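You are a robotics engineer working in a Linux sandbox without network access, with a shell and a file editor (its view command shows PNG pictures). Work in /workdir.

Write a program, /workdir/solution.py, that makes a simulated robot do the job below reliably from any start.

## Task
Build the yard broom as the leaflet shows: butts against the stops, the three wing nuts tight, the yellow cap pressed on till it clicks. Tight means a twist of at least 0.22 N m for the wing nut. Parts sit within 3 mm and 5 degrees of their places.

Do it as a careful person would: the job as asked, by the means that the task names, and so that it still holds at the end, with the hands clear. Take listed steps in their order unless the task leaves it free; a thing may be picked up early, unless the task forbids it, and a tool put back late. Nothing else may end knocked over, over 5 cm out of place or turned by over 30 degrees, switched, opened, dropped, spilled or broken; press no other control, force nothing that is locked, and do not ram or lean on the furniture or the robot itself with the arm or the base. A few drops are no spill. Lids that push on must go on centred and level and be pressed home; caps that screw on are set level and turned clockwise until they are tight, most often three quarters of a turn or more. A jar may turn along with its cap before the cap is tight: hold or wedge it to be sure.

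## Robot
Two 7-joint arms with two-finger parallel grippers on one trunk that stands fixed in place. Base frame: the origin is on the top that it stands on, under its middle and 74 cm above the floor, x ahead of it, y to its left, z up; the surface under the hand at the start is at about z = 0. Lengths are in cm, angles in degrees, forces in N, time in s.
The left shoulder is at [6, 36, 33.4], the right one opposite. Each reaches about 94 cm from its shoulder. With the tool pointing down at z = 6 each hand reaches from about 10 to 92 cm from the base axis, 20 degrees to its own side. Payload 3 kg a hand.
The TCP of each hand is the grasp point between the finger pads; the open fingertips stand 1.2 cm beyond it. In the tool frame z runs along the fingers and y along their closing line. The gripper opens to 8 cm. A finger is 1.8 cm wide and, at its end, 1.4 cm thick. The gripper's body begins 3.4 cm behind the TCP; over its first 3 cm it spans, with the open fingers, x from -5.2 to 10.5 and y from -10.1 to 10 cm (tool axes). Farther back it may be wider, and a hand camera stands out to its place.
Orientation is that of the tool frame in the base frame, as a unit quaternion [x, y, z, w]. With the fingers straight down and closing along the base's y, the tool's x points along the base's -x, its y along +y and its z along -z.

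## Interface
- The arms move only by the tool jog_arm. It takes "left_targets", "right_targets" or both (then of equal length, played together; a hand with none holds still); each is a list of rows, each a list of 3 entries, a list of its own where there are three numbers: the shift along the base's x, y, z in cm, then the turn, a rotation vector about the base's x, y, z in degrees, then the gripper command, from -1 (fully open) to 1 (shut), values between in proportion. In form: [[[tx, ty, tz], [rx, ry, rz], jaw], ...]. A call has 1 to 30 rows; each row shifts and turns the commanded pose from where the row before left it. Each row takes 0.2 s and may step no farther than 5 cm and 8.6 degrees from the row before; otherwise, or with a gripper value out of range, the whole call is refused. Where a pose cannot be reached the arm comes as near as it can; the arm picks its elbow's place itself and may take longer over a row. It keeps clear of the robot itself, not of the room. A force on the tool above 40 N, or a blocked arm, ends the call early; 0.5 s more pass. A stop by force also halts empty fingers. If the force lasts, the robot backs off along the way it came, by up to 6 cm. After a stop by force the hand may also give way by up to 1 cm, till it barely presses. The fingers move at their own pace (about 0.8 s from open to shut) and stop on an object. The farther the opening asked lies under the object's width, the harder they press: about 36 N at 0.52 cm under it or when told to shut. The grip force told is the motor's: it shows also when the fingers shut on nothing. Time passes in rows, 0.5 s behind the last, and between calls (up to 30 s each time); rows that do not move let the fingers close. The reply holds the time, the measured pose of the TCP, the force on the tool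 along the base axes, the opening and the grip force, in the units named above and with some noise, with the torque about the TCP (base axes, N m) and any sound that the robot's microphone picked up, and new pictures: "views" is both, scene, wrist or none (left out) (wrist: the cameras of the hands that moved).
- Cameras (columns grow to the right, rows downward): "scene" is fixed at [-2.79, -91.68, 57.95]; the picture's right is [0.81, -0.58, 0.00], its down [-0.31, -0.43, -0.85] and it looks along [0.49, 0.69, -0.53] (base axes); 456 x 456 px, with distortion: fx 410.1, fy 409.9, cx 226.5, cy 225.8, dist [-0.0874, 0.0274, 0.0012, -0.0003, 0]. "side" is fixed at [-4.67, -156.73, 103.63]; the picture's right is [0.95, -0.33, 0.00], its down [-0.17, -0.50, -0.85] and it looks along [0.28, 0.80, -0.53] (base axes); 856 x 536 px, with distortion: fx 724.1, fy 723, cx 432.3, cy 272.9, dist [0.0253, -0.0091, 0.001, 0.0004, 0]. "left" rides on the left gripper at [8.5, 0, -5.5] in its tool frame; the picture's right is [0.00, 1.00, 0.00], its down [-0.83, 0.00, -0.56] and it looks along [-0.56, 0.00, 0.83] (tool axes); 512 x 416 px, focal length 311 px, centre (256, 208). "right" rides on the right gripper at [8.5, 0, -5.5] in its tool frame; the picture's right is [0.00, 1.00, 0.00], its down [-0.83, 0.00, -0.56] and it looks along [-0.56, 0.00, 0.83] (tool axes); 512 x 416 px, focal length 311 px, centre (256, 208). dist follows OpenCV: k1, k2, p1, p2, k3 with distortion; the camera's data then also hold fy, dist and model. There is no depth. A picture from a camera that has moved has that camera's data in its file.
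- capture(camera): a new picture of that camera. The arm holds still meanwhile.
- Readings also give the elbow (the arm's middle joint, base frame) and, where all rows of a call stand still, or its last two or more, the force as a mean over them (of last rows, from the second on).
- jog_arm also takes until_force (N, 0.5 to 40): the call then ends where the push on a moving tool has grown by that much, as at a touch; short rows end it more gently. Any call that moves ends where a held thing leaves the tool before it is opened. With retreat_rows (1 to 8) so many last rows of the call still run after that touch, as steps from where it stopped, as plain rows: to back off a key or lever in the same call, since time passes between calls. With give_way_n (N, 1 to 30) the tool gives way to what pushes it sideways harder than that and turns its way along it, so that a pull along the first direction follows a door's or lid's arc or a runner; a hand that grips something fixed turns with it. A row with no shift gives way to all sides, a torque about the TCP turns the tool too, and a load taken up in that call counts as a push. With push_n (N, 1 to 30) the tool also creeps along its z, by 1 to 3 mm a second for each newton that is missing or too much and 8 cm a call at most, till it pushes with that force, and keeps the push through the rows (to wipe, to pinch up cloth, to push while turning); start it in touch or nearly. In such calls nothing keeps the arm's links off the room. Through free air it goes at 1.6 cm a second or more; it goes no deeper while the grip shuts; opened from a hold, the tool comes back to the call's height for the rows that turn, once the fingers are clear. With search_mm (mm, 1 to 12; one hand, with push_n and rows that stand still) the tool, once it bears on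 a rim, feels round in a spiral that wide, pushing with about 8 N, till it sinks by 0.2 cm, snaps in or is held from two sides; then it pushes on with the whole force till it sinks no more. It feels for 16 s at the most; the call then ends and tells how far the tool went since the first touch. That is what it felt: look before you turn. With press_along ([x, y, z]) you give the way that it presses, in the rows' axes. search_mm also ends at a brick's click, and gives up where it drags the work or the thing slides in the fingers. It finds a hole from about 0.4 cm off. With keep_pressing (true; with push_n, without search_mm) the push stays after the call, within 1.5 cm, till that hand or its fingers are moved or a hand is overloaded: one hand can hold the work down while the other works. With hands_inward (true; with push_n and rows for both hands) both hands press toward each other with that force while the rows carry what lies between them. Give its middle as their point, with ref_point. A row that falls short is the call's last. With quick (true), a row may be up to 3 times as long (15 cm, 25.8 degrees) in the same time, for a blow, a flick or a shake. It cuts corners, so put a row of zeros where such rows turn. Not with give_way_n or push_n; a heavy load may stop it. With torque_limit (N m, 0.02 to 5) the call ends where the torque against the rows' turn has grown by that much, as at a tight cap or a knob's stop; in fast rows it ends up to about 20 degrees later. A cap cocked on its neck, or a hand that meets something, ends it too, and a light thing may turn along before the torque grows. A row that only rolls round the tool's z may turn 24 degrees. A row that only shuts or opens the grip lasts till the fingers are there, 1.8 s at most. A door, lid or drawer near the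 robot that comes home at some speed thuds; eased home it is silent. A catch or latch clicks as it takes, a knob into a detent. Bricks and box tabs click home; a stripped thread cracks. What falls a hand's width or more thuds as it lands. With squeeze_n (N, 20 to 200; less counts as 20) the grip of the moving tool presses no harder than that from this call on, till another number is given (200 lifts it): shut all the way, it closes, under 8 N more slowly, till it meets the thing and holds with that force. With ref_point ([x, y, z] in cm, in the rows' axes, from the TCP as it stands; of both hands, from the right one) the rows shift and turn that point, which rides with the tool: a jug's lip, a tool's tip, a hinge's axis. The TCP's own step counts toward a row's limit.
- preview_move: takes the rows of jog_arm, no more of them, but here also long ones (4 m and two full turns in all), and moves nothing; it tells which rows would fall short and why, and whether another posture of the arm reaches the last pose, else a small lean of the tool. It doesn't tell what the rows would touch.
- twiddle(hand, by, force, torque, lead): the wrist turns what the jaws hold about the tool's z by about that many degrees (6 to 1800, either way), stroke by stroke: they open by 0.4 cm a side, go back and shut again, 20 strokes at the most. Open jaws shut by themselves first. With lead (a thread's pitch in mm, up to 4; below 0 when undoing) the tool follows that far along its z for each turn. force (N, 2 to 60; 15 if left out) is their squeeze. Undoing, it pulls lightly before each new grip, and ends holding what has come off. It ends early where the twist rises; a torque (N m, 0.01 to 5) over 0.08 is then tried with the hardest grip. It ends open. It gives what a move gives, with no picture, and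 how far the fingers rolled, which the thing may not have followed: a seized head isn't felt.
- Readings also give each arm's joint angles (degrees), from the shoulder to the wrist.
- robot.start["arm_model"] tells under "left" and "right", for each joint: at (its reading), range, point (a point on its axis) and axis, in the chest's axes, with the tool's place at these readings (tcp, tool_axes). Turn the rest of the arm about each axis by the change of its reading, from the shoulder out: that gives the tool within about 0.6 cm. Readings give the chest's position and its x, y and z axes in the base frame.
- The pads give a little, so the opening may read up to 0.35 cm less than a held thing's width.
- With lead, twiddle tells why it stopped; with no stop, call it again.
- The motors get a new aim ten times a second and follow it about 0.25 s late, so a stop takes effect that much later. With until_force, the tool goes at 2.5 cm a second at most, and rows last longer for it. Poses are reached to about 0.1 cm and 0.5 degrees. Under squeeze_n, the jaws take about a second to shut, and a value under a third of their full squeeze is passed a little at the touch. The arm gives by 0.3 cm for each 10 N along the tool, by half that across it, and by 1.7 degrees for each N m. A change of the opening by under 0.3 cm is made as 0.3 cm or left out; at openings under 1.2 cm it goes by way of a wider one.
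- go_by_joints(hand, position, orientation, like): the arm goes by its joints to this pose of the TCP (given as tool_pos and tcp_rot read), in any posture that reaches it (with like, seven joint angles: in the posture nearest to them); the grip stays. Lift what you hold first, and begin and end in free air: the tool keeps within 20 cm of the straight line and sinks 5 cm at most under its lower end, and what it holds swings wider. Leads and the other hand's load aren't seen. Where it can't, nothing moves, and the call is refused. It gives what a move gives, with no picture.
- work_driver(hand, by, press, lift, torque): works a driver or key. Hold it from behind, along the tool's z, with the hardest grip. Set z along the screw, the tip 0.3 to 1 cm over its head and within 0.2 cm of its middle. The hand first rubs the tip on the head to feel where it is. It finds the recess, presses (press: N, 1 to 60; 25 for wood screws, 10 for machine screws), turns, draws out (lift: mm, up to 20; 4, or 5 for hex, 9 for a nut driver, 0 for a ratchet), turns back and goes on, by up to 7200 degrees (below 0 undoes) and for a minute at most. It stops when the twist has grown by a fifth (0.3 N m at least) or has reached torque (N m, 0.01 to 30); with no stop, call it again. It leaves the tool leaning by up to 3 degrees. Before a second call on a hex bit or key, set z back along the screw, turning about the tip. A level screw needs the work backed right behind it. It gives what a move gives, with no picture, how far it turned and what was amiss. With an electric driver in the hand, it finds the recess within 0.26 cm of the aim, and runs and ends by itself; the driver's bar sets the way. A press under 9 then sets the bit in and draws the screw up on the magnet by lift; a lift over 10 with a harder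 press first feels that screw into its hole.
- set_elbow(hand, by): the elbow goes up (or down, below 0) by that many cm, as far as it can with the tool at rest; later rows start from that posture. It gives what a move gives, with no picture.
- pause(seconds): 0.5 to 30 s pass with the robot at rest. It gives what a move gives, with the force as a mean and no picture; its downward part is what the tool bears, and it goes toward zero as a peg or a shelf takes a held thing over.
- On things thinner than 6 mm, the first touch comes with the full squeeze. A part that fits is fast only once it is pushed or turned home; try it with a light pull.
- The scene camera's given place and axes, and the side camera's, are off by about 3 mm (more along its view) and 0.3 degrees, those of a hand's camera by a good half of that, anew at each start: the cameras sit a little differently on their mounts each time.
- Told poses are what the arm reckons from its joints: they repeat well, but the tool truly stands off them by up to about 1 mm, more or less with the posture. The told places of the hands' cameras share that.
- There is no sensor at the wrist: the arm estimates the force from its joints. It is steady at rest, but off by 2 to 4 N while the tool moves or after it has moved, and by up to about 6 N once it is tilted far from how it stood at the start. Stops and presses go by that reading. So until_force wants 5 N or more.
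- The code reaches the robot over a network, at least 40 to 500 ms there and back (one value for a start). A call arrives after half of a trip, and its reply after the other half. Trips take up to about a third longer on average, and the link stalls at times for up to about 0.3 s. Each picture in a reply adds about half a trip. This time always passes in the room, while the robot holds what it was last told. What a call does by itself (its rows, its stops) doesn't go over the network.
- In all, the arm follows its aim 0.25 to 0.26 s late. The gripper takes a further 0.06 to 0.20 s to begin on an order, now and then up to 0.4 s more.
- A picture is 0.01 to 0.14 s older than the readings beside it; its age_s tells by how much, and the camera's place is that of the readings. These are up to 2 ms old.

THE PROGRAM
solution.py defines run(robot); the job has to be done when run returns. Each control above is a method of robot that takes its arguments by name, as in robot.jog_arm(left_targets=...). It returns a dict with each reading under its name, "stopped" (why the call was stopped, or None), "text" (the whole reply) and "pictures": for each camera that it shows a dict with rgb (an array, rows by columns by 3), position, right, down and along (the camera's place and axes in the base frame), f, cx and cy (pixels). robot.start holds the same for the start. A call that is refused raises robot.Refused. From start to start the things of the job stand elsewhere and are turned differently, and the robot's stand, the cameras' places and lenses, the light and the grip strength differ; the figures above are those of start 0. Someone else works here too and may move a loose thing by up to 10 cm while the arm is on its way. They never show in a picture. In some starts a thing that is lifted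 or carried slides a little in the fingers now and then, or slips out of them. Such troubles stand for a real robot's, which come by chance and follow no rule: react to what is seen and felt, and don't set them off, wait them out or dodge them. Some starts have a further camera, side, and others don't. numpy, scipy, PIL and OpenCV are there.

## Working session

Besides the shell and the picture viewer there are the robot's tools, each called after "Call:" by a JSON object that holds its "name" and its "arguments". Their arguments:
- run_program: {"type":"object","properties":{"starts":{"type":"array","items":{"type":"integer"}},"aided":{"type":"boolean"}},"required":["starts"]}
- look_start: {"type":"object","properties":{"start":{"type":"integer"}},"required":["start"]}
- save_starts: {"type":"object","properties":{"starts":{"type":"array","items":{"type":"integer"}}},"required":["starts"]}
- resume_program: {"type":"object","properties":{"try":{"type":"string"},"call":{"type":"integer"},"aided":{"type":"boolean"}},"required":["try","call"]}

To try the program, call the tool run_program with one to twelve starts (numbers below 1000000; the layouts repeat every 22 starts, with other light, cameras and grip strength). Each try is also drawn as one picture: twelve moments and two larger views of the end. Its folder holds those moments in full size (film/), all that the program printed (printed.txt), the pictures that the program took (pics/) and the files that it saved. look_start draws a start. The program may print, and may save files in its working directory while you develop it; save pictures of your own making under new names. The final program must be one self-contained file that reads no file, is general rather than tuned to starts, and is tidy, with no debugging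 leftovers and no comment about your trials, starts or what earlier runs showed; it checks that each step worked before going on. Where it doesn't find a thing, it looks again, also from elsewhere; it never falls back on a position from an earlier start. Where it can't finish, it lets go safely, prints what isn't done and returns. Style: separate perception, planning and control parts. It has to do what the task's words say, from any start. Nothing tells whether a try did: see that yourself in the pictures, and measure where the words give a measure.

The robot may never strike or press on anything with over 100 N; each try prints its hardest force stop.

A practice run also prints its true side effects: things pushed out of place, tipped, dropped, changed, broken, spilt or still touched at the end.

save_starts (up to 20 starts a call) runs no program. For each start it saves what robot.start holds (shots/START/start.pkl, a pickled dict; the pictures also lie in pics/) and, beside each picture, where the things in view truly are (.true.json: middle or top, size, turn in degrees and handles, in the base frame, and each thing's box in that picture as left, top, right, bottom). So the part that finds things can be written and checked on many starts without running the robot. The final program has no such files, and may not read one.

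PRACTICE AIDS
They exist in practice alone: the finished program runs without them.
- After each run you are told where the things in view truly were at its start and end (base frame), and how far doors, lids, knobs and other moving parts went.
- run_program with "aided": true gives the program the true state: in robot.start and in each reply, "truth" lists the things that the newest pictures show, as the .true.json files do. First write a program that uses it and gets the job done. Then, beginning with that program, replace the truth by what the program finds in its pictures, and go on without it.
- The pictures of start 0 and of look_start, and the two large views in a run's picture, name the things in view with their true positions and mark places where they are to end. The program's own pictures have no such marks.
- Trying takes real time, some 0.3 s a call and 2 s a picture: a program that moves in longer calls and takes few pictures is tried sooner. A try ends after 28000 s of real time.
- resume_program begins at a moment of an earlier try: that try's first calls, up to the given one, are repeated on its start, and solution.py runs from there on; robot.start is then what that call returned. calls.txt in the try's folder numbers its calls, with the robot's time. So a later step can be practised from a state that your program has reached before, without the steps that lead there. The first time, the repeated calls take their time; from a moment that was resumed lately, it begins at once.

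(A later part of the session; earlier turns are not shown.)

```bash
cd /workdir && sed -n 1,400p src/p40*.py
```

```text
# ======================================================================================
# Planning. A stance is a tool pose as six numbers: x, y, z, yaw, pitch and roll.
# ======================================================================================

Solid = namedtuple("Solid", "low high pad", defaults=[0.0])
Kind = namedtuple("Kind", "name solids shape find grasps rest seats", defaults=[None] * 5)
# A grasp: the tool's pose in the thing's axes, the width between the fingers and their opening
# before. An exact one is fit for assembly. The hand first looks from peek farther on the camera's
# side, and it sets the thing down with the pitch put, which may tip the thing over.
Grasp = namedtuple("Grasp", "tool width opening cost exact peek put", defaults=[0.0, False, 0.0, 0.0])
# A transfer takes a thing to a target on the table or, with a seat, into the broom.
Transfer = namedtuple("Transfer", "thing arm grasp target seat", defaults=[None])

GRID = np.array(list(itertools.product(*map(np.arange, *TABLE))))
FINGERTIP = 1.2
LIFT, HOVER = 3.0, 7.0
LAST_RESORT = 30
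MOST_MOVES, MOST_TROUBLES = 60, 6


class Thing:
    """Something on the table. Once it is in the broom it has a seat: its pose in the shell's axes."""

    def __init__(self, kind, pose):
        self.kind, self.pose, self.seat, self.lost = kind, pose, None, False

    @property
    def middle(self):
        return self.pose(middle_of(self.kind))

    @property
    def body(self):
        return moved(self.pose, balls(self.kind.solids))


def grid_cells(spots):
    """The numbers of the points of GRID that lie nearest to these spots."""
    size = np.int32(TABLE[1] - TABLE[0])
    return np.clip(np.int32(np.round(spots - TABLE[0])), 0, size - 1) @ (size[1], 1)


def corners(solid):
    return np.array(list(itertools.product(*zip(np.subtract(solid.low, solid.pad), np.add(solid.high, solid.pad)))))


def balls(solids, spacing=1.5):
    """Rows of x, y, z and radius that fill these solids."""
    return np.array([(*point, solid.pad) for solid in solids for point in itertools.product(
        *(np.linspace(a, b, int(np.ceil((b - a) / spacing)) + 1) for a, b in zip(solid.low, solid.high)))])


def middle_of(kind):
    return np.mean([np.add(solid.low, solid.high) / 2 for solid in kind.solids], axis=0)


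def lowest(body):
    return np.min(body[:, 2] - body[:, 3])


def moved(pose, body):
    return np.column_stack([pose(body[:, :3]), body[:, 3]])


@functools.lru_cache(maxsize=None)
def gripper_balls(opening):
    inner = opening / 2
    fingers = [Solid((-0.9, min(side * a, side * b), z0), (0.9, max(side * a, side * b), z1)) for side in (1, -1)
               for a, b, z0, z1 in ((inner, inner + 1.4, -0.6, FINGERTIP), (inner + 0.3, inner + 2.3, -3.4, -1.8))]
    housing = [Solid((-1.6, -8.6, -8.9), (1.6, 8.6, -4.9), 1.5), Solid((-5.2, -1.8, -8.5), (-5.2, 1.8, -4.5)),
               Solid((9.23, 0, -6.58), (9.23, 0, -6.58), 1.85), Solid((4, 0, -9), (8, 0, -9), 1.2),
               Solid((0, 0, -22), (0, 0, -14), 6.0)]
    return np.vstack([balls(fingers, 1.0), balls(housing, 2.0)])


class Obstacles:
    """The solids of some things. The arms shun the robot's own parts by a little more."""

    def __init__(self, things):
        pairs = [(thing, solid) for thing in things for solid in thing.kind.solids]
        self.things = [thing for thing, _ in pairs]
        self.axes = np.array([thing.pose.R for thing in self.things]).reshape(-1, 3, 3)
        self.centres = np.array([t.pose(np.add(s.low, s.high) / 2) for t, s in pairs]).reshape(-1, 3)
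        self.halves = np.array([np.subtract(s.high, s.low) / 2 for _, s in pairs]).reshape(-1, 3)
        self.pads = np.array([solid.pad for _, solid in pairs])
        self.shunned = np.array([2.0 * (thing.kind is ARM_BASE) for thing in self.things])
        self.spans = np.einsum("nij,nj->ni", np.abs(self.axes), self.halves) + (self.pads + self.shunned)[:, None]

    def clearances(self, spots, z=1.5):
        """How far each of these spots, at this height over the table, is from the nearest solid."""
        points = np.column_stack([spots[:, :2], np.full(len(spots), z)])
        local = np.einsum("pnj,njk->pnk", points[:, None] - self.centres, self.axes)
        return np.min(np.linalg.norm(np.maximum(np.abs(local) - self.halves, 0), axis=-1) - self.pads, axis=1)

    def near(self, body, margin, shy=False):
        """The things that come nearer to these balls than the margin."""
        reach = body[:, 3].max() + margin
        low, high = body[:, :3].min(0) - reach, body[:, :3].max(0) + reach
        found = []
        for n in np.flatnonzero(np.all((self.centres + self.spans > low) & (self.centres - self.spans < high), 1)):
            outside = np.maximum(np.abs((body[:, :3] - self.centres[n]) @ self.axes[n]) - self.halves[n], 0)
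            gap = np.min(np.sqrt(np.einsum("ij,ij->i", outside, outside)) - body[:, 3])
            if gap - self.pads[n] < max(margin, shy * self.shunned[n]) and self.things[n] not in found:
                found.append(self.things[n])
        return found

    def meet_arm(self, arm, stances):
        """Whether an arm's links touch anything but the robot, which keeps clear of itself."""
        return any(thing.kind not in (ARM_BASE, POLE, IDLE_HAND) for thing in self.near(arm.links(stances), 0.0))


def stance_axes(stances):
    return Rotation.from_euler("ZYX", stances[..., 3:] * (1, -1, 1), degrees=True).as_matrix() * (-1, 1, -1)


def stance_pose(stance):
    return Pose(stance[:3], stance_axes(stance))


def raised(stance, by):
    return stance + (0, 0, by, 0, 0, 0)


def backed(stance, by, aside=0.0):
    """The stance drawn back along the tool, and shifted toward the camera's side."""
    return stance + np.r_[stance_axes(stance) @ (aside, 0, -by), 0, 0, 0]


def between(a, b, step, angle):
    """The stances that lead evenly from a to b in steps no longer than these, b among them."""
    change = b - a
    count = max(np.linalg.norm(change[:3]) / step, (np.hypot(*change[3:5]) + abs(change[5])) / angle, 1)
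    return np.linspace(a, b, int(np.ceil(count - 1e-9)) + 1)[1:]


class Arm:
    """What one arm can reach with its elbow up."""
    UPPER, FORE, WRIST, HAND, LEAST_STRETCH = 32.66, 39.28, 8.8, 20.7, 20.8

    def __init__(self, side, model, chest):
        self.side = side
        self.shoulder = np.add(chest, model["point"][0])
        self.sense = -np.sign(model["axis"][0][2])
        self.mid_roll = np.mean(model["range"][6]) * self.sense
        self.half_roll = np.ptp(model["range"][6]) / 2
        self.cramped = False

    def stance(self, pose):
        """The stance of a tool pose, with the yaw that lies in the range of the last joint."""
        yaw, pitch, roll = Rotation.from_matrix(pose.R * (-1, 1, -1)).as_euler("ZYX", degrees=True)
        middle = heading(pose.p - self.shoulder) + self.mid_roll
        return np.array([*pose.p, middle + wrap(yaw - middle), -pitch, roll])

    def posture(self, stances):
        """Per stance: the tool's axes, the level way outward, the way from wrist to hand, the wrist, the forearm's slope."""
        stances = np.atleast_2d(stances)
        axes = stance_axes(stances)
        along = axes[:, :, 2]
        hub = stances[:, :3] - self.HAND * along - self.shoulder
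        outward = unit(hub * (1, 1, 0))
        offset = unit(outward - np.sum(outward * along, 1, keepdims=True) * along)
        wrist = hub - self.WRIST * offset
        stretch = np.linalg.norm(wrist, axis=1)
        bend = np.arccos(np.clip((self.FORE ** 2 + stretch ** 2 - self.UPPER ** 2) / (2 * self.FORE * stretch), -1, 1))
        return axes, outward, offset, wrist, np.arcsin(wrist[:, 2] / stretch) - bend

    def ease(self, stances):
        return self.eases(stances).min()

    def eases(self, stances):
        """How far each of these stances is from the arm's limits; below zero it is out of reach.

        A tool that leans sideways counts as a limit, for it makes the elbow swing out.
        """
        axes, outward, offset, wrist, slope = self.posture(stances)
        along, stretch = axes[:, :, 2], np.linalg.norm(wrist, axis=1)
        flex = np.degrees(slope - np.arctan2(np.sum(outward * along, 1), -along[:, 2])) + 77.9
        aside = np.degrees(np.arcsin(np.abs(np.sum(np.cross(outward, EZ) * along, 1))))
        roll = np.degrees(np.arctan2(np.sum(offset * axes[:, :, 1], 1), -np.sum(offset * axes[:, :, 0], 1)))
        return np.min([stretch - self.LEAST_STRETCH, 69.5 - stretch, np.sum(wrist * outward, 1) - 11.0,
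                       (flex + 22.0 - 1.5 * aside) / 2, (21.5 - aside) / 3,
                       (self.half_roll - 6.0 - 0.6 * aside - np.abs(wrap(-roll - self.mid_roll))) / 4], axis=0)

    def comfort(self, points):
        """How far within its reach each of these points on the table lies, for a tool that points down."""
        own, other = (np.linalg.norm((points - self.shoulder * (1, side, 1))[..., :2], axis=-1) for side in (1, -1))
        return np.min([own - self.LEAST_STRETCH - 9.5, 75.0 - own, other - 24.0], axis=0)

    def links(self, stances):
        """Balls that fill the wrist and the forearm at these stances."""
        _, outward, _, wrist, slope = self.posture(stances)
        forearm = np.cos(slope)[:, None] * outward + np.sin(slope)[:, None] * EZ
        centres = np.vstack([self.shoulder + wrist - back * forearm + aside * np.cross(outward, EZ)
                             for back in (0, 10, 20, 30, self.FORE) for aside in (-5.5, 5.5)])
        return np.column_stack([centres, np.full(len(centres), 7.0)])

    def squared(self, stance, joints):
        """Joint angles near these that put the elbow in the upright plane through shoulder and hand."""
        outward = heading(self.posture(stance)[1][0])
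        return [-self.sense * outward, joints[1], 0.0, joints[3], 0.0, joints[5], self.sense * (stance[3] - outward)]


def lowest_corner(pitch):
    """How far the lower corner of a fingertip lies under the TCP."""
    return FINGERTIP * np.cos(np.radians(pitch)) + 0.9 * abs(np.sin(np.radians(pitch)))


def leaning(x, tips, pitches, width, opening, cost, exact=False, peek=0.0):
    """Grasps across a thing's x axis, the fingertips at the height tips; they lean where an upright hand has no room."""
    return [Grasp(tool_pose((x, 0, tips + lowest_corner(pitch)), yaw, pitch), width, opening, cost + abs(pitch) / 10,
                  exact, peek, pitch) for pitch in pitches for yaw in (0, 180)]


def shell_grasps(pose):
    """By the walls of the handle's channel or, where those are out of reach, by a stud."""
    return (leaning(2.3, SHELL_FLOOR + 0.12, [0], 3.34, 5.0, 0, True)
            + [grasp for x in (2.5, 5.9) for grasp in leaning(x, SHELL_FLOOR + 0.08, (-18, -10, 10, 18), 3.34, 5.0, 2 * x, True)]
            + [Grasp(tool_pose(stud + (STOP_TOP + 0.2 + FINGERTIP) * EZ, yaw), 2 * STUD_RADIUS, 2.4, LAST_RESORT)
               for stud in STUDS[:2] for yaw in (0, 180)])


def cover_grasps(pose):
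    """By the knob; the exact ones bring a hole into the camera's view."""
    return [Grasp(tool_pose((KNOB_X, y, COVER_THICK + 0.15 + FINGERTIP), yaw), KNOB_WIDTH, 3.8, 0, y * yaw < 0, 2.0)
            for y in (0, 2.9, -2.9) for yaw in (90, -90)]


def bar_grasps(pose):
    depth = min(BAR_THICK + 0.4, pose.p[2] - 0.03)
    return [Grasp(tool_pose((0, y, FINGERTIP - depth), yaw), 2 * BAR_HALF[0], 4.2, 0, y * yaw < 0, 2.0)
            for y in (0, 2.9, -2.9) for yaw in (90, -90)]


def bundle_grasps(pose):
    """The exact ones have the tie in the camera's view."""
    upright = [Grasp(tool_pose((x, 0, FINGERTIP - 0.6), yaw), width, width + 1.3, abs(x - 17) / 2,
                     yaw == 0 and 12 < x < 17, max(x - 5, 0) * (yaw == 0 and x < 17))
               for x, width in ((16, 2.1), (13.5, 2.0), (22, 2.3), (28, 2.6), (7.5, 1.8), (3, 1.8)) for yaw in (0, 180)]
    return upright + [grasp for x, radius in ((1.2, 0.9), (4, 0.9), (25, 1.23), (29, 1.33))
                      for grasp in leaning(x, 0.1 - radius, (-32, -18, 18, 32), 2 * radius, 2 * radius + 1.3, abs(x - 17) / 2)]


def handle_grasps(pose):
    return [Grasp(tool_pose((x, 0, FINGERTIP - 0.9), yaw), 2 * radius, 4.0, abs(x - 15) / 4, yaw == 0 and x < 12, 3.0)
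            for x, radius in ((10.8, HANDLE_RADIUS), (16, HANDLE_RADIUS), (23, SPIGOT_RADIUS)) for yaw in (0, 180)]


def washer_grasps(pose):
    tips = -min(WASHER_THICK + 0.1, pose.p[2] - 0.03)
    return [Grasp(tool_pose((0, 0, tips + FINGERTIP), yaw, pitch),
                  2 * WASHER_RADIUS, 3.4, abs(pitch) / 2, True, -6.0, pitch) for yaw in (0, 180) for pitch in (0, -14)]


def is_upright(pose, axis):
    return pose.R[2, axis] > 0.7


def grip_grasps(pose):
    """A standing grip is laid on its side where that can be done."""
    width = 2 * GRIP_RADIUS
    if not is_upright(pose, 0):
        return [Grasp(tool_pose((x, 0, FINGERTIP - 1.1), yaw), width, 4.6, abs(x - 6) / 2, yaw == 0 and x == 6)
                for x in (6.0, 2.5, 9.5) for yaw in (0, 180)]
    return [Grasp(pose.inv() @ tool_pose(pose(x * EX), yaw, pitch), width, 5.0, cost, put=put)
            for x, pitch, put, cost in ((9.0, 40, -48, 0), (9.0, -55, 28, 1), (9.0, 26, -48, 2), (9.6, 0, 0, LAST_RESORT))
            for yaw in range(0, 360, 15)]


def cap_grasps(pose):
    width = 2 * CAP_RADIUS
    if not is_upright(pose, 0):
        return [Grasp(tool_pose((1.3, 0, FINGERTIP - 1.05), yaw), width, 4.2, 0, yaw == 0) for yaw in (0, 180)]
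    return [Grasp(pose.inv() @ tool_pose(pose.p + (lowest_corner(pitch) + 0.2) * EZ, yaw, pitch), width, 4.2, cost, put=put)
            for pitch, put, cost in ((-45, 28, 0), (28, -45, 0), (0, 0, LAST_RESORT)) for yaw in range(0, 360, 15)]


def nut_grasps(pose):
    """An upright nut is taken by its boss, a lying one by its wing tips, so as to be stood up.

    One that is hemmed in is taken higher up: by its wings, or by the ends of its boss.
    """
    if is_upright(pose, 2):
        return (leaning(0, 0.15, [0], 2 * BOSS_RADIUS, 2.8, 0, True, -6.0)
                + leaning(0, BOSS_HEIGHT + 0.1, (0, -15, 15), 2 * WING_HALF, 1.6, LAST_RESORT))
    thread, floor = heading(pose.R[:, 2]), pose.p[2] - BOSS_RADIUS

    def grasp(along, tips, yaw, pitch, *more, put):
        spot = pose(along * EZ) * (1, 1, 0) + (floor + tips + lowest_corner(pitch)) * EZ
        return Grasp(pose.inv() @ tool_pose(spot, thread + yaw, pitch), *more, put=put)

    span = 3.4 * np.hypot(*pose.R[:2, 0])
    return ([grasp(1.45 + 0.012 * abs(pitch), 0.08, yaw, pitch, span, 4.6, cost, put=put) for yaw, pitch, put, cost in
             ((180, 20, -48, 0), (0, -40, 28, 0), (180, 0, 0, LAST_RESORT), (0, 0, 0, LAST_RESORT))]
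            + [grasp(0.8, 0.1, yaw, pitch, 1.6, 3.0, LAST_RESORT + 4 + abs(pitch) / 6, put=pitch)
               for yaw in (90, -90) for pitch in (0, -18, 18)]
            + [grasp(BOSS_HEIGHT / 2, 0.92, yaw, pitch, BOSS_HEIGHT, 2.2, LAST_RESORT + 14 + abs(pitch) / 6, put=pitch)
               for yaw in (90, -90) for pitch in (0, -12, 12)])


def rests_level(height):
    """A function that tells how a thing comes to rest on the table when let go at a pose."""
    return lambda pose: Pose.flat(*pose.p[:2], height, pose.yaw)


def bundle_rest(pose):
    return rests_level(0.0)(pose) @ BUNDLE_REST


def tube_rest(radius):
    return lambda pose: standing(pose.p * (1, 1, 0)) if is_upright(pose, 0) else rests_level(radius)(pose)


def nut_rest(pose):
    if is_upright(pose, 2):
        return rests_level(0.0)(pose)
    return lying_nut(pose(0.95 * EZ) * (1, 1, 0) + BOSS_RADIUS * EZ, heading(pose.R[:, 2]))


def rod(start, end, radius):
    return Solid((start + 0.6 * radius, 0, 0), (end - 0.6 * radius, 0, 0), radius)


def plate(top):
    return [Solid((-7.4, -12, 0), (1.5, 12, top)), Solid((1.5, -8.5, 0), (4.5, 8.5, top)),
            Solid((4.5, -4.5, 0), (7.4, 4.5, top))]


def slot(number):
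    """Where a bundle lies in the shell: the grooves fan out from a point on the handle's side."""
    return (Pose.flat(FAN_CENTRE, 0, SHELL_FLOOR + BUTT_RADIUS, 180 + (number - 3.5) * FAN_STEP)
            @ Pose(STOP_RADIUS * EX))


def on_studs(z):
    return [Pose.flat(*stud[:2], z, yaw) for stud in STUDS for yaw in range(0, 180, 30)]


def on_handle(x):
    return [Pose((STUDS[2][0] - HANDLE_HOLE + x, 0, 1.65))]


SHELL = Kind("shell", plate(SHELL_FLOOR)
             + [Solid((-7.4, -10, 0), (0.8, 10, STOP_TOP)), Solid((1.2, -1.7, 0), (7.2, 1.7, 1.9))]
             + [Solid(stud + STUD_RADIUS * EZ, stud + (STUD_TOP - STUD_RADIUS) * EZ, STUD_RADIUS) for stud in STUDS],
             shell_shape, find_shells, shell_grasps, rests_level(0), [Pose()])
BUNDLE = Kind("bundle", [rod(0, 9.5, BUTT_RADIUS), rod(9, 21, 1.12), rod(20, BUNDLE_LENGTH, 1.4)],
              bundle_shape, find_bundles, bundle_grasps, bundle_rest, [slot(number) for number in range(8)])
BAR = Kind("clamp bar", [Solid((-1.3, -11.8, -BAR_THICK), (1.3, 11.8, 0))], bar_shape, find_bars, bar_grasps,
           rests_level(BAR_THICK), [Pose.flat(KNOB_X, 0, 2.7, yaw) for yaw in (0, 180)])
HANDLE = Kind("handle", [rod(0, HANDLE_STEP, HANDLE_RADIUS), rod(HANDLE_STEP - 1, HANDLE_LENGTH, SPIGOT_RADIUS)],
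              handle_shape, find_handles, handle_grasps, rests_level(HANDLE_RADIUS), on_handle(0))
COVER = Kind("cover", plate(COVER_THICK) + [Solid((KNOB_X - 1, -5.9, 0), (KNOB_X + 1, 5.9, KNOB_TOP))],
             cover_shape, find_covers, cover_grasps, rests_level(0), [Pose(2.8 * EZ)])
WASHER = Kind("washer", [Solid((-0.9, -0.9, -WASHER_THICK), (0.9, 0.9, 0))],
              washer_shape, fit_washer, washer_grasps, rests_level(WASHER_THICK), on_studs(3.6))
NUT = Kind("wing nut", [Solid((-0.6, -0.6, 0), (0.6, 0.6, BOSS_HEIGHT)), Solid((-1.5, 0, 1.0), (1.5, 0, 1.7), 0.2)],
           nut_shape, fit_nut, nut_grasps, nut_rest, on_studs(3.6))
GRIP = Kind("grip", [rod(0, GRIP_LENGTH, GRIP_RADIUS)], grip_shape, find_grips, grip_grasps,
            tube_rest(GRIP_RADIUS), on_handle(HANDLE_STEP))
CAP = Kind("cap", [Solid((0.7, -0.7, -0.7), (1.6, 0.7, 0.7), 0.7), rod(2.3, CAP_LENGTH, 0.9)],
           cap_shape, find_caps, cap_grasps, tube_rest(CAP_RADIUS), on_handle(HANDLE_LENGTH - CAP_DEPTH))
TRAY = Kind("tray", [Solid((-4.8, -13.5, 0), (4.8, 13.5, TRAY_TOP))]
            + [Solid((0.9, y - 0.5, 0), (5.0, y + 0.5, 2.0)) for y in (-7, 7)]
            + [Solid((x - 1.5, y - 0.35, 0), (x + 1.5, y + 0.35, 1.7)) for x, y, _ in WASHERS_ON_TRAY],
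            tray_shape, find_trays)
LEAFLET = Kind("leaflet", [Solid((0, -LEAFLET_HALF, -16), (32, LEAFLET_HALF, 0), 0.3)])
OTHER_WORK = Kind("other work", [Solid((12, -100, 0), (100, -2, 5)), Solid((31, -100, 0), (100, 0, 30))])
WALL = Kind("wall", [Solid((0, -200, 0), (20, 200, 150))])
ARM_BASE = Kind("robot", [Solid((0, 0, 0), (0, 0, 45), 7.5), Solid((-16, -6.5, 0), (-3, 6.5, 1), 3.0)])
POLE = Kind("pole", [Solid((-4, 0, 0), (0, 0, 60), 5.5)])
IDLE_HAND = Kind("idle hand", [Solid((-4, -9, -25), (9, 9, 0), 2.0)])
# The room that the broom takes, and that which the hands need round and over it.
HEAD_ROOM = Kind("head", plate(3.5) + [Solid(stud + (-1.4, -1.4, 0), stud + (1.4, 1.4, 5.6)) for stud in STUDS])
FAN_ROOM = Kind("fan", [Solid((x - 7, -half, 0), (x, half, 3)) for x, half in zip(range(-7, -35, -7), (11, 12, 13, 14.3))])
LANE_ROOM = Kind("lane", [Solid((7, -2.7, 0), (15, 2.7, 3)), Solid((15, -1.3, 0), (35, 1.3, 3))])
TAIL_ROOM = Kind("tail", [Solid((21, -2.8, 0), (47, 2.8, 3))])
HAND_ROOM = Kind("hands", [Solid((-19, -20, 6), (6, 20, 25)), Solid((6, -10, 6), (48, 10, 25))])
# The leaflet's steps: what is fitted, how many of it, and the room that must be free for it.
STEPS = [(SHELL, 1, HEAD_ROOM), (BUNDLE, 8, FAN_ROOM), (BAR, 1, HEAD_ROOM), (HANDLE, 1, LANE_ROOM), (COVER, 1, HEAD_ROOM),
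         (WASHER, 3, HEAD_ROOM), (NUT, 3, HEAD_ROOM), (GRIP, 1, TAIL_ROOM), (CAP, 1, TAIL_ROOM)]


def survey_tour(left, right, shift):
    """Rows of hand, x, y, pitch and roll that lead from the hands' first y over the whole table."""
    return [(0, 50, max(left, 25), 0, 0),
            (1, 58 + shift, right - 6, -25, 0), (1, 30 + abs(shift), right - 6, -30, 0),
            (0, 40, max(left + 5, 36), -10, 0),
            (1, 30 + abs(shift), right + 16, -30, 0), (1, 58 + shift, right + 16, -25, 0),
            (1, 45, min(right, -25), -10, 0),
            (0, 60 + shift, left - 6, -25, 0), (0, 32 + abs(shift), left - 6, -30, 0),
            (0, 36 + abs(shift), left + 10, -30, 12), (0, 62 + shift, left + 10, -25, 12)]


class Workshop:
    """What is known of the table, and the plans that follow from it."""

    def __init__(self, arms):
        self.arms = arms
        self.parts = []
```

```bash
cd /workdir && sed -n 400,770p src/p40*.py
```

```text
        self.parts = []
        self.fixtures = [Thing(ARM_BASE, Pose(arm.shoulder * (1, 1, 0))) for arm in arms]
        self.fixtures += [Thing(POLE, Pose()), Thing(WALL, Pose((87.5, 0, 0)))]
        self.site = None
        self.refused = []

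    def furnish(self, tray, leaflet, wall, tips):
        """Note the fixtures. The table beyond the bundles' tips is left to the other work."""
        self.parts = []
        for arm in self.arms:
            arm.cramped = wall - arm.shoulder[1] < 42
        self.fixtures[4:] = [Thing(TRAY, tray), Thing(LEAFLET, leaflet @ Pose(R=turn(-LEAFLET_LEAN * EY))),
                             Thing(WALL, Pose.flat(0, wall, 0, 90)), Thing(OTHER_WORK, Pose((tips - 3.5) * EY))]

    def all(self, kind):
        return [thing for thing in self.parts + self.fixtures if thing.kind is kind]

    def loose(self, kind):
        return [thing for thing in self.all(kind) if not thing.seat]

    def fitted(self, kind):
        return [thing for thing in self.all(kind) if thing.seat]

    def one(self, kind):
        return self.all(kind)[0]

    def free_seats(self, kind):
        return [seat for seat in kind.seats
                if all(np.linalg.norm((seat.p - thing.seat.p)[:2]) > 1.0 for thing in self.fitted(kind))]

    def pusher(self):
        """The arm that works at the handle's end while the other holds the head."""
        return self.arms[int(np.argmax(self.team_comforts(self.site.R[None], self.site.p[None])))]

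    def team_comforts(self, axes, origins):
        """Per arm at the handle's end and per pose of the shell: how well within reach the work of both arms lies."""
        ends = [np.min([arm.comfort(axes @ (x * EX) + origins) for x in (27, 34, 41)], axis=0) + 1.5 for arm in self.arms]
        return np.minimum(ends, [arm.comfort(axes @ (KNOB_X * EX) + origins) for arm in self.arms[::-1]])

    def obstacles(self, *but, also=()):
        return Obstacles([thing for thing in [*self.parts, *self.fixtures, *also] if thing not in but])

    def rooms(self, kind):
        """The rooms that the broom comes to fill before a thing of this kind is fitted.

        Till the shell is in place, bundles may lie where the fan will be.
        """
        last = 0 if kind is BUNDLE and self.loose(SHELL) else [step[0] for step in STEPS].index(kind)
        return [Thing(room, self.site) for room in {room.name: room for _, _, room in STEPS[:last + 1]}.values()]

    def set_site(self, pose):
        """The shell is to lie here, or lies here with all that is fitted to it."""
        self.site = pose
        for thing in self.parts:
            if thing.seat:
                thing.pose = pose @ thing.seat

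    def floor(self, spot):
        """The height of what a small thing at this spot would lie on."""
        tops = [0.0]
        for thing, outline, top in ((self.one(TRAY), rectangle(*TRAY_HALF), TRAY_TOP), (self.one(COVER), OUTLINE, COVER_THICK)):
            if cv2.pointPolygonTest(np.float32(outline), tuple(thing.pose.inv()(spot)[:2]), False) > 0:
                tops.append(thing.pose.p[2] + top)
        return max(tops)

    def floors(self, spot):
        """The heights on which a small thing near this spot may lie."""
        return {self.floor(spot + 1.5 * level(yaw)) for yaw in range(0, 360, 45)}

    def vacant(self, points):
        """Which of these points lie on no known thing but the tray."""
        leaflet = self.one(LEAFLET)
        local = leaflet.pose.inv()(points * (1, 1, 0))
        known = Obstacles([t for t in self.parts + self.fixtures if not t.lost and t.kind not in (TRAY, LEAFLET)])
        return (known.clearances(points) > 0.7) & ((local[:, 0] < -0.5) | (np.abs(local[:, 1]) > LEAFLET_HALF + 2))

    def is_new(self, kind, pose):
        """Whether a thing at this pose is none of those of its kind whose places are known."""
        return all(other.lost or np.linalg.norm(other.middle - pose(middle_of(kind))) > 1.5 for other in self.all(kind))

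    def in_the_way(self, body, margin):
        return Obstacles([thing for thing in self.parts if not thing.seat]).near(body, margin)

    def site_costs(self, axes, origins):
        """Per pose of the shell: how strained the arms are there, and how much must go by way of the table."""
        def comfort(point):
            return np.array([arm.comfort(axes @ point + origins) for arm in self.arms])

        knob, fan = KNOB_X * EX, [slot(number)(15 * EX) for number in (0, 7)]
        errands = [(self.one(BAR).middle, knob, 3.0), (self.one(COVER).pose(knob), knob, 1.5),
                   (self.one(HANDLE).pose(11 * EX), 12 * EX, 0.5)]
        errands += [(bundle.pose(15 * EX), np.mean(fan, axis=0), 0.7) for bundle in self.all(BUNDLE)]
        errands += [(washer.middle, stud, 0.7) for washer in self.all(WASHER) for stud in STUDS]
        costs = sum(cost * np.all(np.minimum(comfort(place), [[arm.comfort(source)] for arm in self.arms]) < 0.5, axis=0)
                    for source, place, cost in errands)
        alone = np.min([comfort(place).max(0) for place in (*fan, *STUDS, 12 * EX)], axis=0)
        together = self.team_comforts(axes, origins).max(0)
        return costs - 2 * np.minimum(alone, 3) - np.minimum(together, 3) + 50 * (np.minimum(alone, together) < 0)

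    def roomy_sites(self):
        """The axes and origins of the shell's poses at which the broom and the hands keep clear of the fixtures."""
        fixed, axes, origins = Obstacles(self.fixtures), [], []
        spots = GRID[(GRID[:, 0] > 20) & (GRID[:, 0] < 64) & (GRID[:, 1] % 2 == 0)]
        rooms = [(fixed.clearances(GRID, z), balls([solid._replace(high=(*solid.high[:2], solid.low[2]))
                                                    for room in kinds for solid in room.solids], 3.0))
                 for z, kinds in ((1.0, (TAIL_ROOM, LANE_ROOM, FAN_ROOM, HEAD_ROOM)), (7.0, (HAND_ROOM,)))]
        for yaw in range(2, 360, 4):
            free = spots
            for clearances, body in rooms:
                for points in np.array_split(moved(Pose.flat(0, 0, 0, yaw), body), 8):
                    free = free[np.all(clearances[grid_cells(free[:, None] + points[:, :2])] > 0.9, axis=1)]
            axes += [turn(yaw * EZ)] * len(free)
            origins += [(*spot, 0.0) for spot in free]
        return np.reshape(axes, (-1, 3, 3)), np.reshape(origins, (-1, 3))

    def likely_sites(self, count):
        """Poses for the shell, well apart, that leave room for the broom; each with its cost, best first."""
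        axes, origins = self.roomy_sites()
        costs = self.site_costs(axes, origins)
        loose = Obstacles([thing for thing in self.parts if thing.kind is not SHELL])
        head, rest = balls(HEAD_ROOM.solids, 2.5), balls(FAN_ROOM.solids + LANE_ROOM.solids + TAIL_ROOM.solids, 2.5)
        found = []
        for number in np.argsort(costs)[:min(1500, np.sum(costs < 40))]:
            pose = Pose(origins[number], axes[number])
            cost = sum(2.0 if thing.kind is BUNDLE else 1.0 for thing in loose.near(moved(pose, head), 1.0))
            found.append((costs[number] + cost + 0.3 * len(loose.near(moved(pose, rest), 0.5)), pose))
        sites = []
        for cost, pose in sorted(found, key=lambda site: site[0]):
            if all(np.linalg.norm(pose(STUDS) - other(STUDS), axis=1).max() > 4.0 for _, other in sites):
                sites.append((cost, pose))
        return sites[:count]

    def rehearse(self, site):
        """Play the whole job through in thought; tell how much has to go by way of the table."""
        shop, cost = copy.copy(self), 0.0
        shop.parts, shop.site = [copy.copy(thing) for thing in self.parts], site
        for _ in range(MOST_MOVES):
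            way = shop.next_move()
            if way is None:
                return cost
            way.thing.seat = way.seat
            way.thing.pose = way.target if way.seat else way.thing.kind.rest(way.target)
            cost += 0 if way.seat else {WASHER.name: 8.0, BAR.name: 5.0}.get(way.thing.kind.name, 0.6)
            log('   ', way.thing.kind.name, way.arm.side, 'IN' if way.seat else way.thing.middle[:2])
        raise Trouble("the plan leads nowhere")

    def choose_site(self):
        """The best of the first few likely sites at which the whole job can be done."""
        workable = []
        for cost, site in self.likely_sites(12):
            try:
                workable.append((cost + self.rehearse(site), site))
                log('site', fp(site), round(cost, 1), round(workable[-1][0], 1))
            except Trouble as trouble:
                log('site', fp(site), round(cost, 1), trouble)
                continue
            if len(workable) == 3:
                break
        if not workable:
            raise Trouble("there is no room to build the broom")
        self.site = min(workable, key=lambda choice: choice[0])[1]

    def parking_stance(self, arm):
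        """High up and drawn in, turned away from the other arm as far as the wall lets it."""
        walls = Obstacles(self.all(WALL))
        for yaw in np.sign(arm.shoulder[1]) * np.arange(50, -31, -10):
            stance = np.r_[arm.shoulder[:2] + 32 * level(yaw)[:2], 42, yaw, 0, 0]
            if not walls.near(moved(stance_pose(stance), gripper_balls(8.0)), 6.0):
                break
        return stance

    def allows(self, arm, tool, opening, obstacles, peek=0.0):
        """Whether the arm can come down to this tool pose from above."""
        if tool.R[2, 2] > -0.3 or np.linalg.norm((tool.p - arm.shoulder)[:2]) > 90:
            return False
        stance, hand = arm.stance(tool), gripper_balls(round(opening, 1))
        body, above = moved(tool, hand), [backed(stance, HOVER), backed(stance, HOVER, peek)]
        return (lowest(body) > -0.05 and arm.ease([stance, raised(stance, LIFT), *above]) > 0
                and not any(other is arm and np.all(np.abs(stance - failed) < (2, 2, 1, 12, 5, 5)) for other, failed in self.refused)
                and not obstacles.near(body, 0.1, shy=True) and not obstacles.meet_arm(arm, stance)
                and not any(obstacles.near(moved(stance_pose(up), hand), 0.9, shy=True) for up in above))

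    def picks(self, thing, pose, exact=False, without=(), also=(), under=np.inf):
        """The arms and grasps, under a cost, by which a thing at this pose can be taken, were some things gone or others there."""
        obstacles = self.obstacles(thing, *without, also=also)
        grasps = [grasp._replace(peek=grasp.peek * exact) for grasp in thing.kind.grasps(pose)
                  if grasp.cost < under and (grasp.exact or not exact)]
        return [(arm, grasp) for grasp in grasps for arm in self.arms
                if self.allows(arm, pose @ grasp.tool, grasp.opening, obstacles, grasp.peek)]

    def effort(self, way):
        """What a transfer costs: a poor grasp, much turning, a strained arm."""
        start, goal = (way.arm.stance(end @ way.grasp.tool) for end in (way.thing.pose, way.target))
        return way.grasp.cost + abs(goal[3] - start[3]) / 60 - min(way.arm.ease([start, goal]), 6.0)

    def fittings(self, thing, picks, seats):
        """The transfers by which these picks go on into these seats."""
        fixed = Obstacles(self.fixtures)
        arms = [self.pusher()] if thing.kind is GRIP or thing.kind is CAP else self.arms
        return (Transfer(thing, arm, grasp, self.site @ seat, seat) for arm, grasp in picks if arm in arms
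                for seat in seats if self.allows(arm, self.site @ seat @ grasp.tool, grasp.opening, fixed))

    def fitters(self, thing, seats):
        """The arms that can put a thing in one of these seats."""
        grasps = [grasp for grasp in thing.kind.grasps(self.site @ seats[0]) if grasp.exact]
        return [arm for arm in self.arms if any(self.fittings(thing, [(arm, grasp) for grasp in grasps], seats))]

    def deliveries(self, thing, seats):
        """The ways to bring a thing to one of these seats, best first."""
        return sorted(self.fittings(thing, self.picks(thing, thing.pose, exact=True), seats), key=self.effort)

    def parkings(self, thing, picks, takers):
        """Ways to set a thing down clear of all else and of the broom, best within reach of one of the takers."""
        others = self.obstacles(thing)
        room = np.min([others.clearances(GRID) - 1.6, Obstacles(self.rooms(thing.kind)).clearances(GRID) - 2.0,
                       GRID[:, 0] - 12.0, 78.0 - GRID[:, 0]], axis=0)
        spots = GRID[(room > 0) & np.all(GRID % 2 == 0, axis=1)]
        spots = np.column_stack([spots, np.zeros(len(spots))])
        reach = np.max([arm.comfort(spots) for arm in takers], axis=0)
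        base = np.linalg.norm(spots - thing.middle, axis=1) / 10 - np.minimum(reach, 0) * 2 - np.minimum(reach, 8) / 3
        body, choices = balls(thing.kind.solids, 2.5), []
        for number, (arm, grasp) in enumerate(picks[:12]):
            for spin in range(-180, 180, 15):
                tool = tool_pose((0, 0, 0), arm.stance(thing.pose @ grasp.tool)[3] + spin, grasp.put)
                target = tool @ grasp.tool.inv()
                height = 0.08 - min(lowest(moved(target, body)), -lowest_corner(grasp.put))
                target = target.shifted(height * EZ - target(middle_of(thing.kind)) * (1, 1, 0))
                tool, footprint = target @ grasp.tool, moved(target, body)
                need = footprint[:, 3] + 6.0 * (footprint[:, 2] > 6)
                spare = np.min(room[grid_cells(spots[:, None, :2] + footprint[:, :2])] - need, axis=1)
                free = spots[spare > 0]
                if not len(free):
                    continue
                stances = arm.stance(tool) + np.column_stack([free, np.zeros_like(free)])
                ease = np.minimum(arm.eases(stances), arm.eases(raised(stances, LIFT)))
                costs = ((base - np.minimum(spare, 2.5))[spare > 0] + grasp.cost + number / 4 + abs(spin) / 60
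                         - np.minimum(ease, 4) / 2 + 1000 * (ease <= 0))
                for rank in range(8):
                    best = np.argmin(costs)
                    if costs[best] < 500:
                        choices.append((costs[best] + rank, arm, grasp, target.shifted(free[best])))
                    costs[np.linalg.norm(free - free[best], axis=1) < 5.0] += 1000
        for _, arm, grasp, target in sorted(choices, key=lambda choice: choice[0]):
            if self.allows(arm, target @ grasp.tool, grasp.opening, others):
                yield Transfer(thing, arm, grasp, target)

    def side_step(self, thing, seats=None):
        """A move of a thing to where it can be fitted from, or at least nearer to that; None if there is none.

        Without seats it must go in any case, and any place will do from which it can be taken again.
        """
        wanted, rooms = seats or self.free_seats(thing.kind), self.rooms(thing.kind)
        takers = self.fitters(thing, wanted) or self.arms
        picks = sorted(self.picks(thing, thing.pose), key=lambda pick: self.effort(Transfer(thing, *pick, thing.pose)))

        def merit(pose):
            if any(self.fittings(thing, self.picks(thing, pose, exact=True, also=rooms), wanted)):
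                return 3
            arms = [arm for arm, _ in self.picks(thing, pose, also=rooms, under=LAST_RESORT)]
            return bool(arms) + any(arm in takers for arm in arms)

        best = (merit(thing.pose) if seats else 0, None)
        for count, way in enumerate(itertools.islice(self.parkings(thing, picks, takers) if picks else (), 150)):
            best = max(best, (merit(thing.kind.rest(way.target)), way), key=lambda choice: choice[0])
            if best[0] == 3 or best[1] and (count > 60 or way.grasp.cost >= LAST_RESORT and best[0] == 2):
                break
        return best[1]

    def make_way(self, things, seats=None):
        """A side step of one of these things or, failing that, of a thing that keeps the hands from one."""
        blockers = (other for thing in things for other in self.parts if other is not thing and not other.seat
                    and len(self.picks(thing, thing.pose, without=[other])) > len(self.picks(thing, thing.pose)))
        for way in itertools.chain((self.side_step(thing, seats) for thing in things), map(self.side_step, blockers)):
            if way:
                return way
        raise Trouble(f"the {things[0].kind.name} cannot be moved")

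    def next_bundle(self):
        """A move toward filling the groove that has least in its way, best with a bundle that is in the way."""
        body = balls(BUNDLE.solids)
        blocked = {seat: self.in_the_way(moved(self.site @ seat, body), 2.0) for seat in self.free_seats(BUNDLE)}
        seat = min(blocked, key=lambda s: len(blocked[s]) - 0.9 * any(thing.kind is BUNDLE for thing in blocked[s]))
        bundles = sorted([thing for thing in blocked[seat] if thing.kind is BUNDLE] or self.loose(BUNDLE),
                         key=lambda bundle: -sum(bundle in things for things in blocked.values()))
        if any(thing is not bundles[0] for thing in blocked[seat]):
            return self.make_way([t for t in blocked[seat] if t.kind is not BUNDLE] or bundles[::-1])
        ways = (way for bundle in bundles for way in self.deliveries(bundle, [seat]))
        return next(ways, None) or self.make_way(bundles, [seat])

    def hemmed_in(self):
        """The parts that can be taken now, but not once the broom has grown beside them."""
        for thing in self.parts:
            rooms = self.rooms(thing.kind) if thing.kind in (WASHER, NUT, GRIP, CAP) else self.rooms(SHELL)
            if (thing.kind is not SHELL and Obstacles(rooms).near(thing.body, 10.0) and self.picks(thing, thing.pose)
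                    and not self.picks(thing, thing.pose, also=rooms)):
                yield thing

    def next_part(self, kind, room):
        """A move toward filling the seat of this kind that the fewest loose parts can get to."""
        blockers = [t for t in self.in_the_way(moved(self.site, balls(room.solids)), 1.0) if t.kind is not kind]
        if blockers:
            return self.make_way(blockers)
        if kind is SHELL:
            for way in filter(None, map(self.side_step, self.hemmed_in())):
                return way
        groups = [list(seats) for _, seats in itertools.groupby(self.free_seats(kind), lambda seat: tuple(seat.p))]
        seats, ways = min(((seats, [way for thing in self.loose(kind) for way in self.deliveries(thing, seats)])
                           for seats in groups), key=lambda choice: len({way.thing for way in choice[1]}))
        if not ways:
            return self.make_way(self.loose(kind), seats)
        return min(ways, key=self.effort)

    def next_move(self):
        """The transfer that the job calls for next. A standing grip is laid down early, lest it be knocked over."""
        grip = self.one(GRIP)
        if is_upright(grip.pose, 0) and self.picks(grip, grip.pose, under=LAST_RESORT):
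            way = self.side_step(grip)
            if way and way.grasp.cost < LAST_RESORT:
                return way
        for kind, _, room in STEPS:
            if self.loose(kind):
                return self.next_bundle() if kind is BUNDLE else self.next_part(kind, room)
        return None

    def routes(self, arm, start, goal, opening, load, obstacles):
        """Ways from one stance to another, clear of the obstacles: up, across, by a hub if need be, down."""
        hand = gripper_balls(round(opening, 1))

        def clear(stances, margin):
            stances = np.vstack([stances[:1]] + [between(a, b, 2.5, 6.0) for a, b in zip(stances, stances[1:])])
            if arm.ease(stances[1:]) < min(0.0, arm.ease(start) - 1.0) or obstacles.meet_arm(arm, stances[1:]):
                return False
            axes = stance_axes(stances)
            for body, shy in ((load, False), (hand, True)):
                if body is not None:
                    points = (body[:, :3] @ axes.transpose(0, 2, 1) + stances[:, None, :3]).reshape(-1, 3)
                    swept = np.column_stack([points, np.tile(body[:, 3], len(stances))])
                    if lowest(swept) < min(margin, 0.5) or obstacles.near(swept, margin, shy):
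                        return False
            return True

        first, last = (end * (1, 1, 1, 1, 0, 0) for end in (start, goal))
        crossings = [[start, goal], [start, first, last, goal]]
        for x, y in itertools.product(range(30, 62, 6), range(-48, 84, 8)):
            turns = [np.array([x, y, 0, yaw, 0, 0]) for yaw in (start[3], (start[3] + goal[3]) / 2, goal[3])]
            crossings += [[start, turns[1], goal], [start, *turns[::2], goal], [start, first, *turns[::2], last, goal]]
        choices = [(rise + 3 * len(way) + np.linalg.norm(np.diff(np.array(way)[:, :2], axis=0), axis=1).sum(), rise, way)
                   for way in crossings for rise in (0, 3, 7, 12, 20, 30)]
        for _, rise, way in sorted(choices, key=lambda choice: choice[0])[:400]:
            way = np.array(way)
            way[:, 2] = np.maximum(way[:, 2], min(start[2], goal[2]) + rise)
            if clear(way, 0.8):
                yield [*way, goal]

    def lookouts(self):
        """Spots from over which the whole of the work's part of the table can be seen."""
        first, last = self.one(OTHER_WORK).pose.p[1] + 12, self.all(WALL)[-1].pose.p[1] - 18
        return np.array(list(itertools.product((30, 54), np.linspace(first, last, 5))))

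    def viewpoints(self, arm, eye, near):
        """Stances that put the hand camera at this place, looking down; those like a given stance first."""
        tools = [tool_pose(eye, near[3] + yaw, -20) @ Pose(-CAMERA_MOUNT.p) for yaw in range(0, 360, 20)]
        stances = [arm.stance(tool) for tool in tools if self.allows(arm, tool, 8.0, self.obstacles())]
        return sorted(stances, key=lambda s: abs(s[3] - near[3]) / 30 - min(arm.ease(s), 4.0))
```

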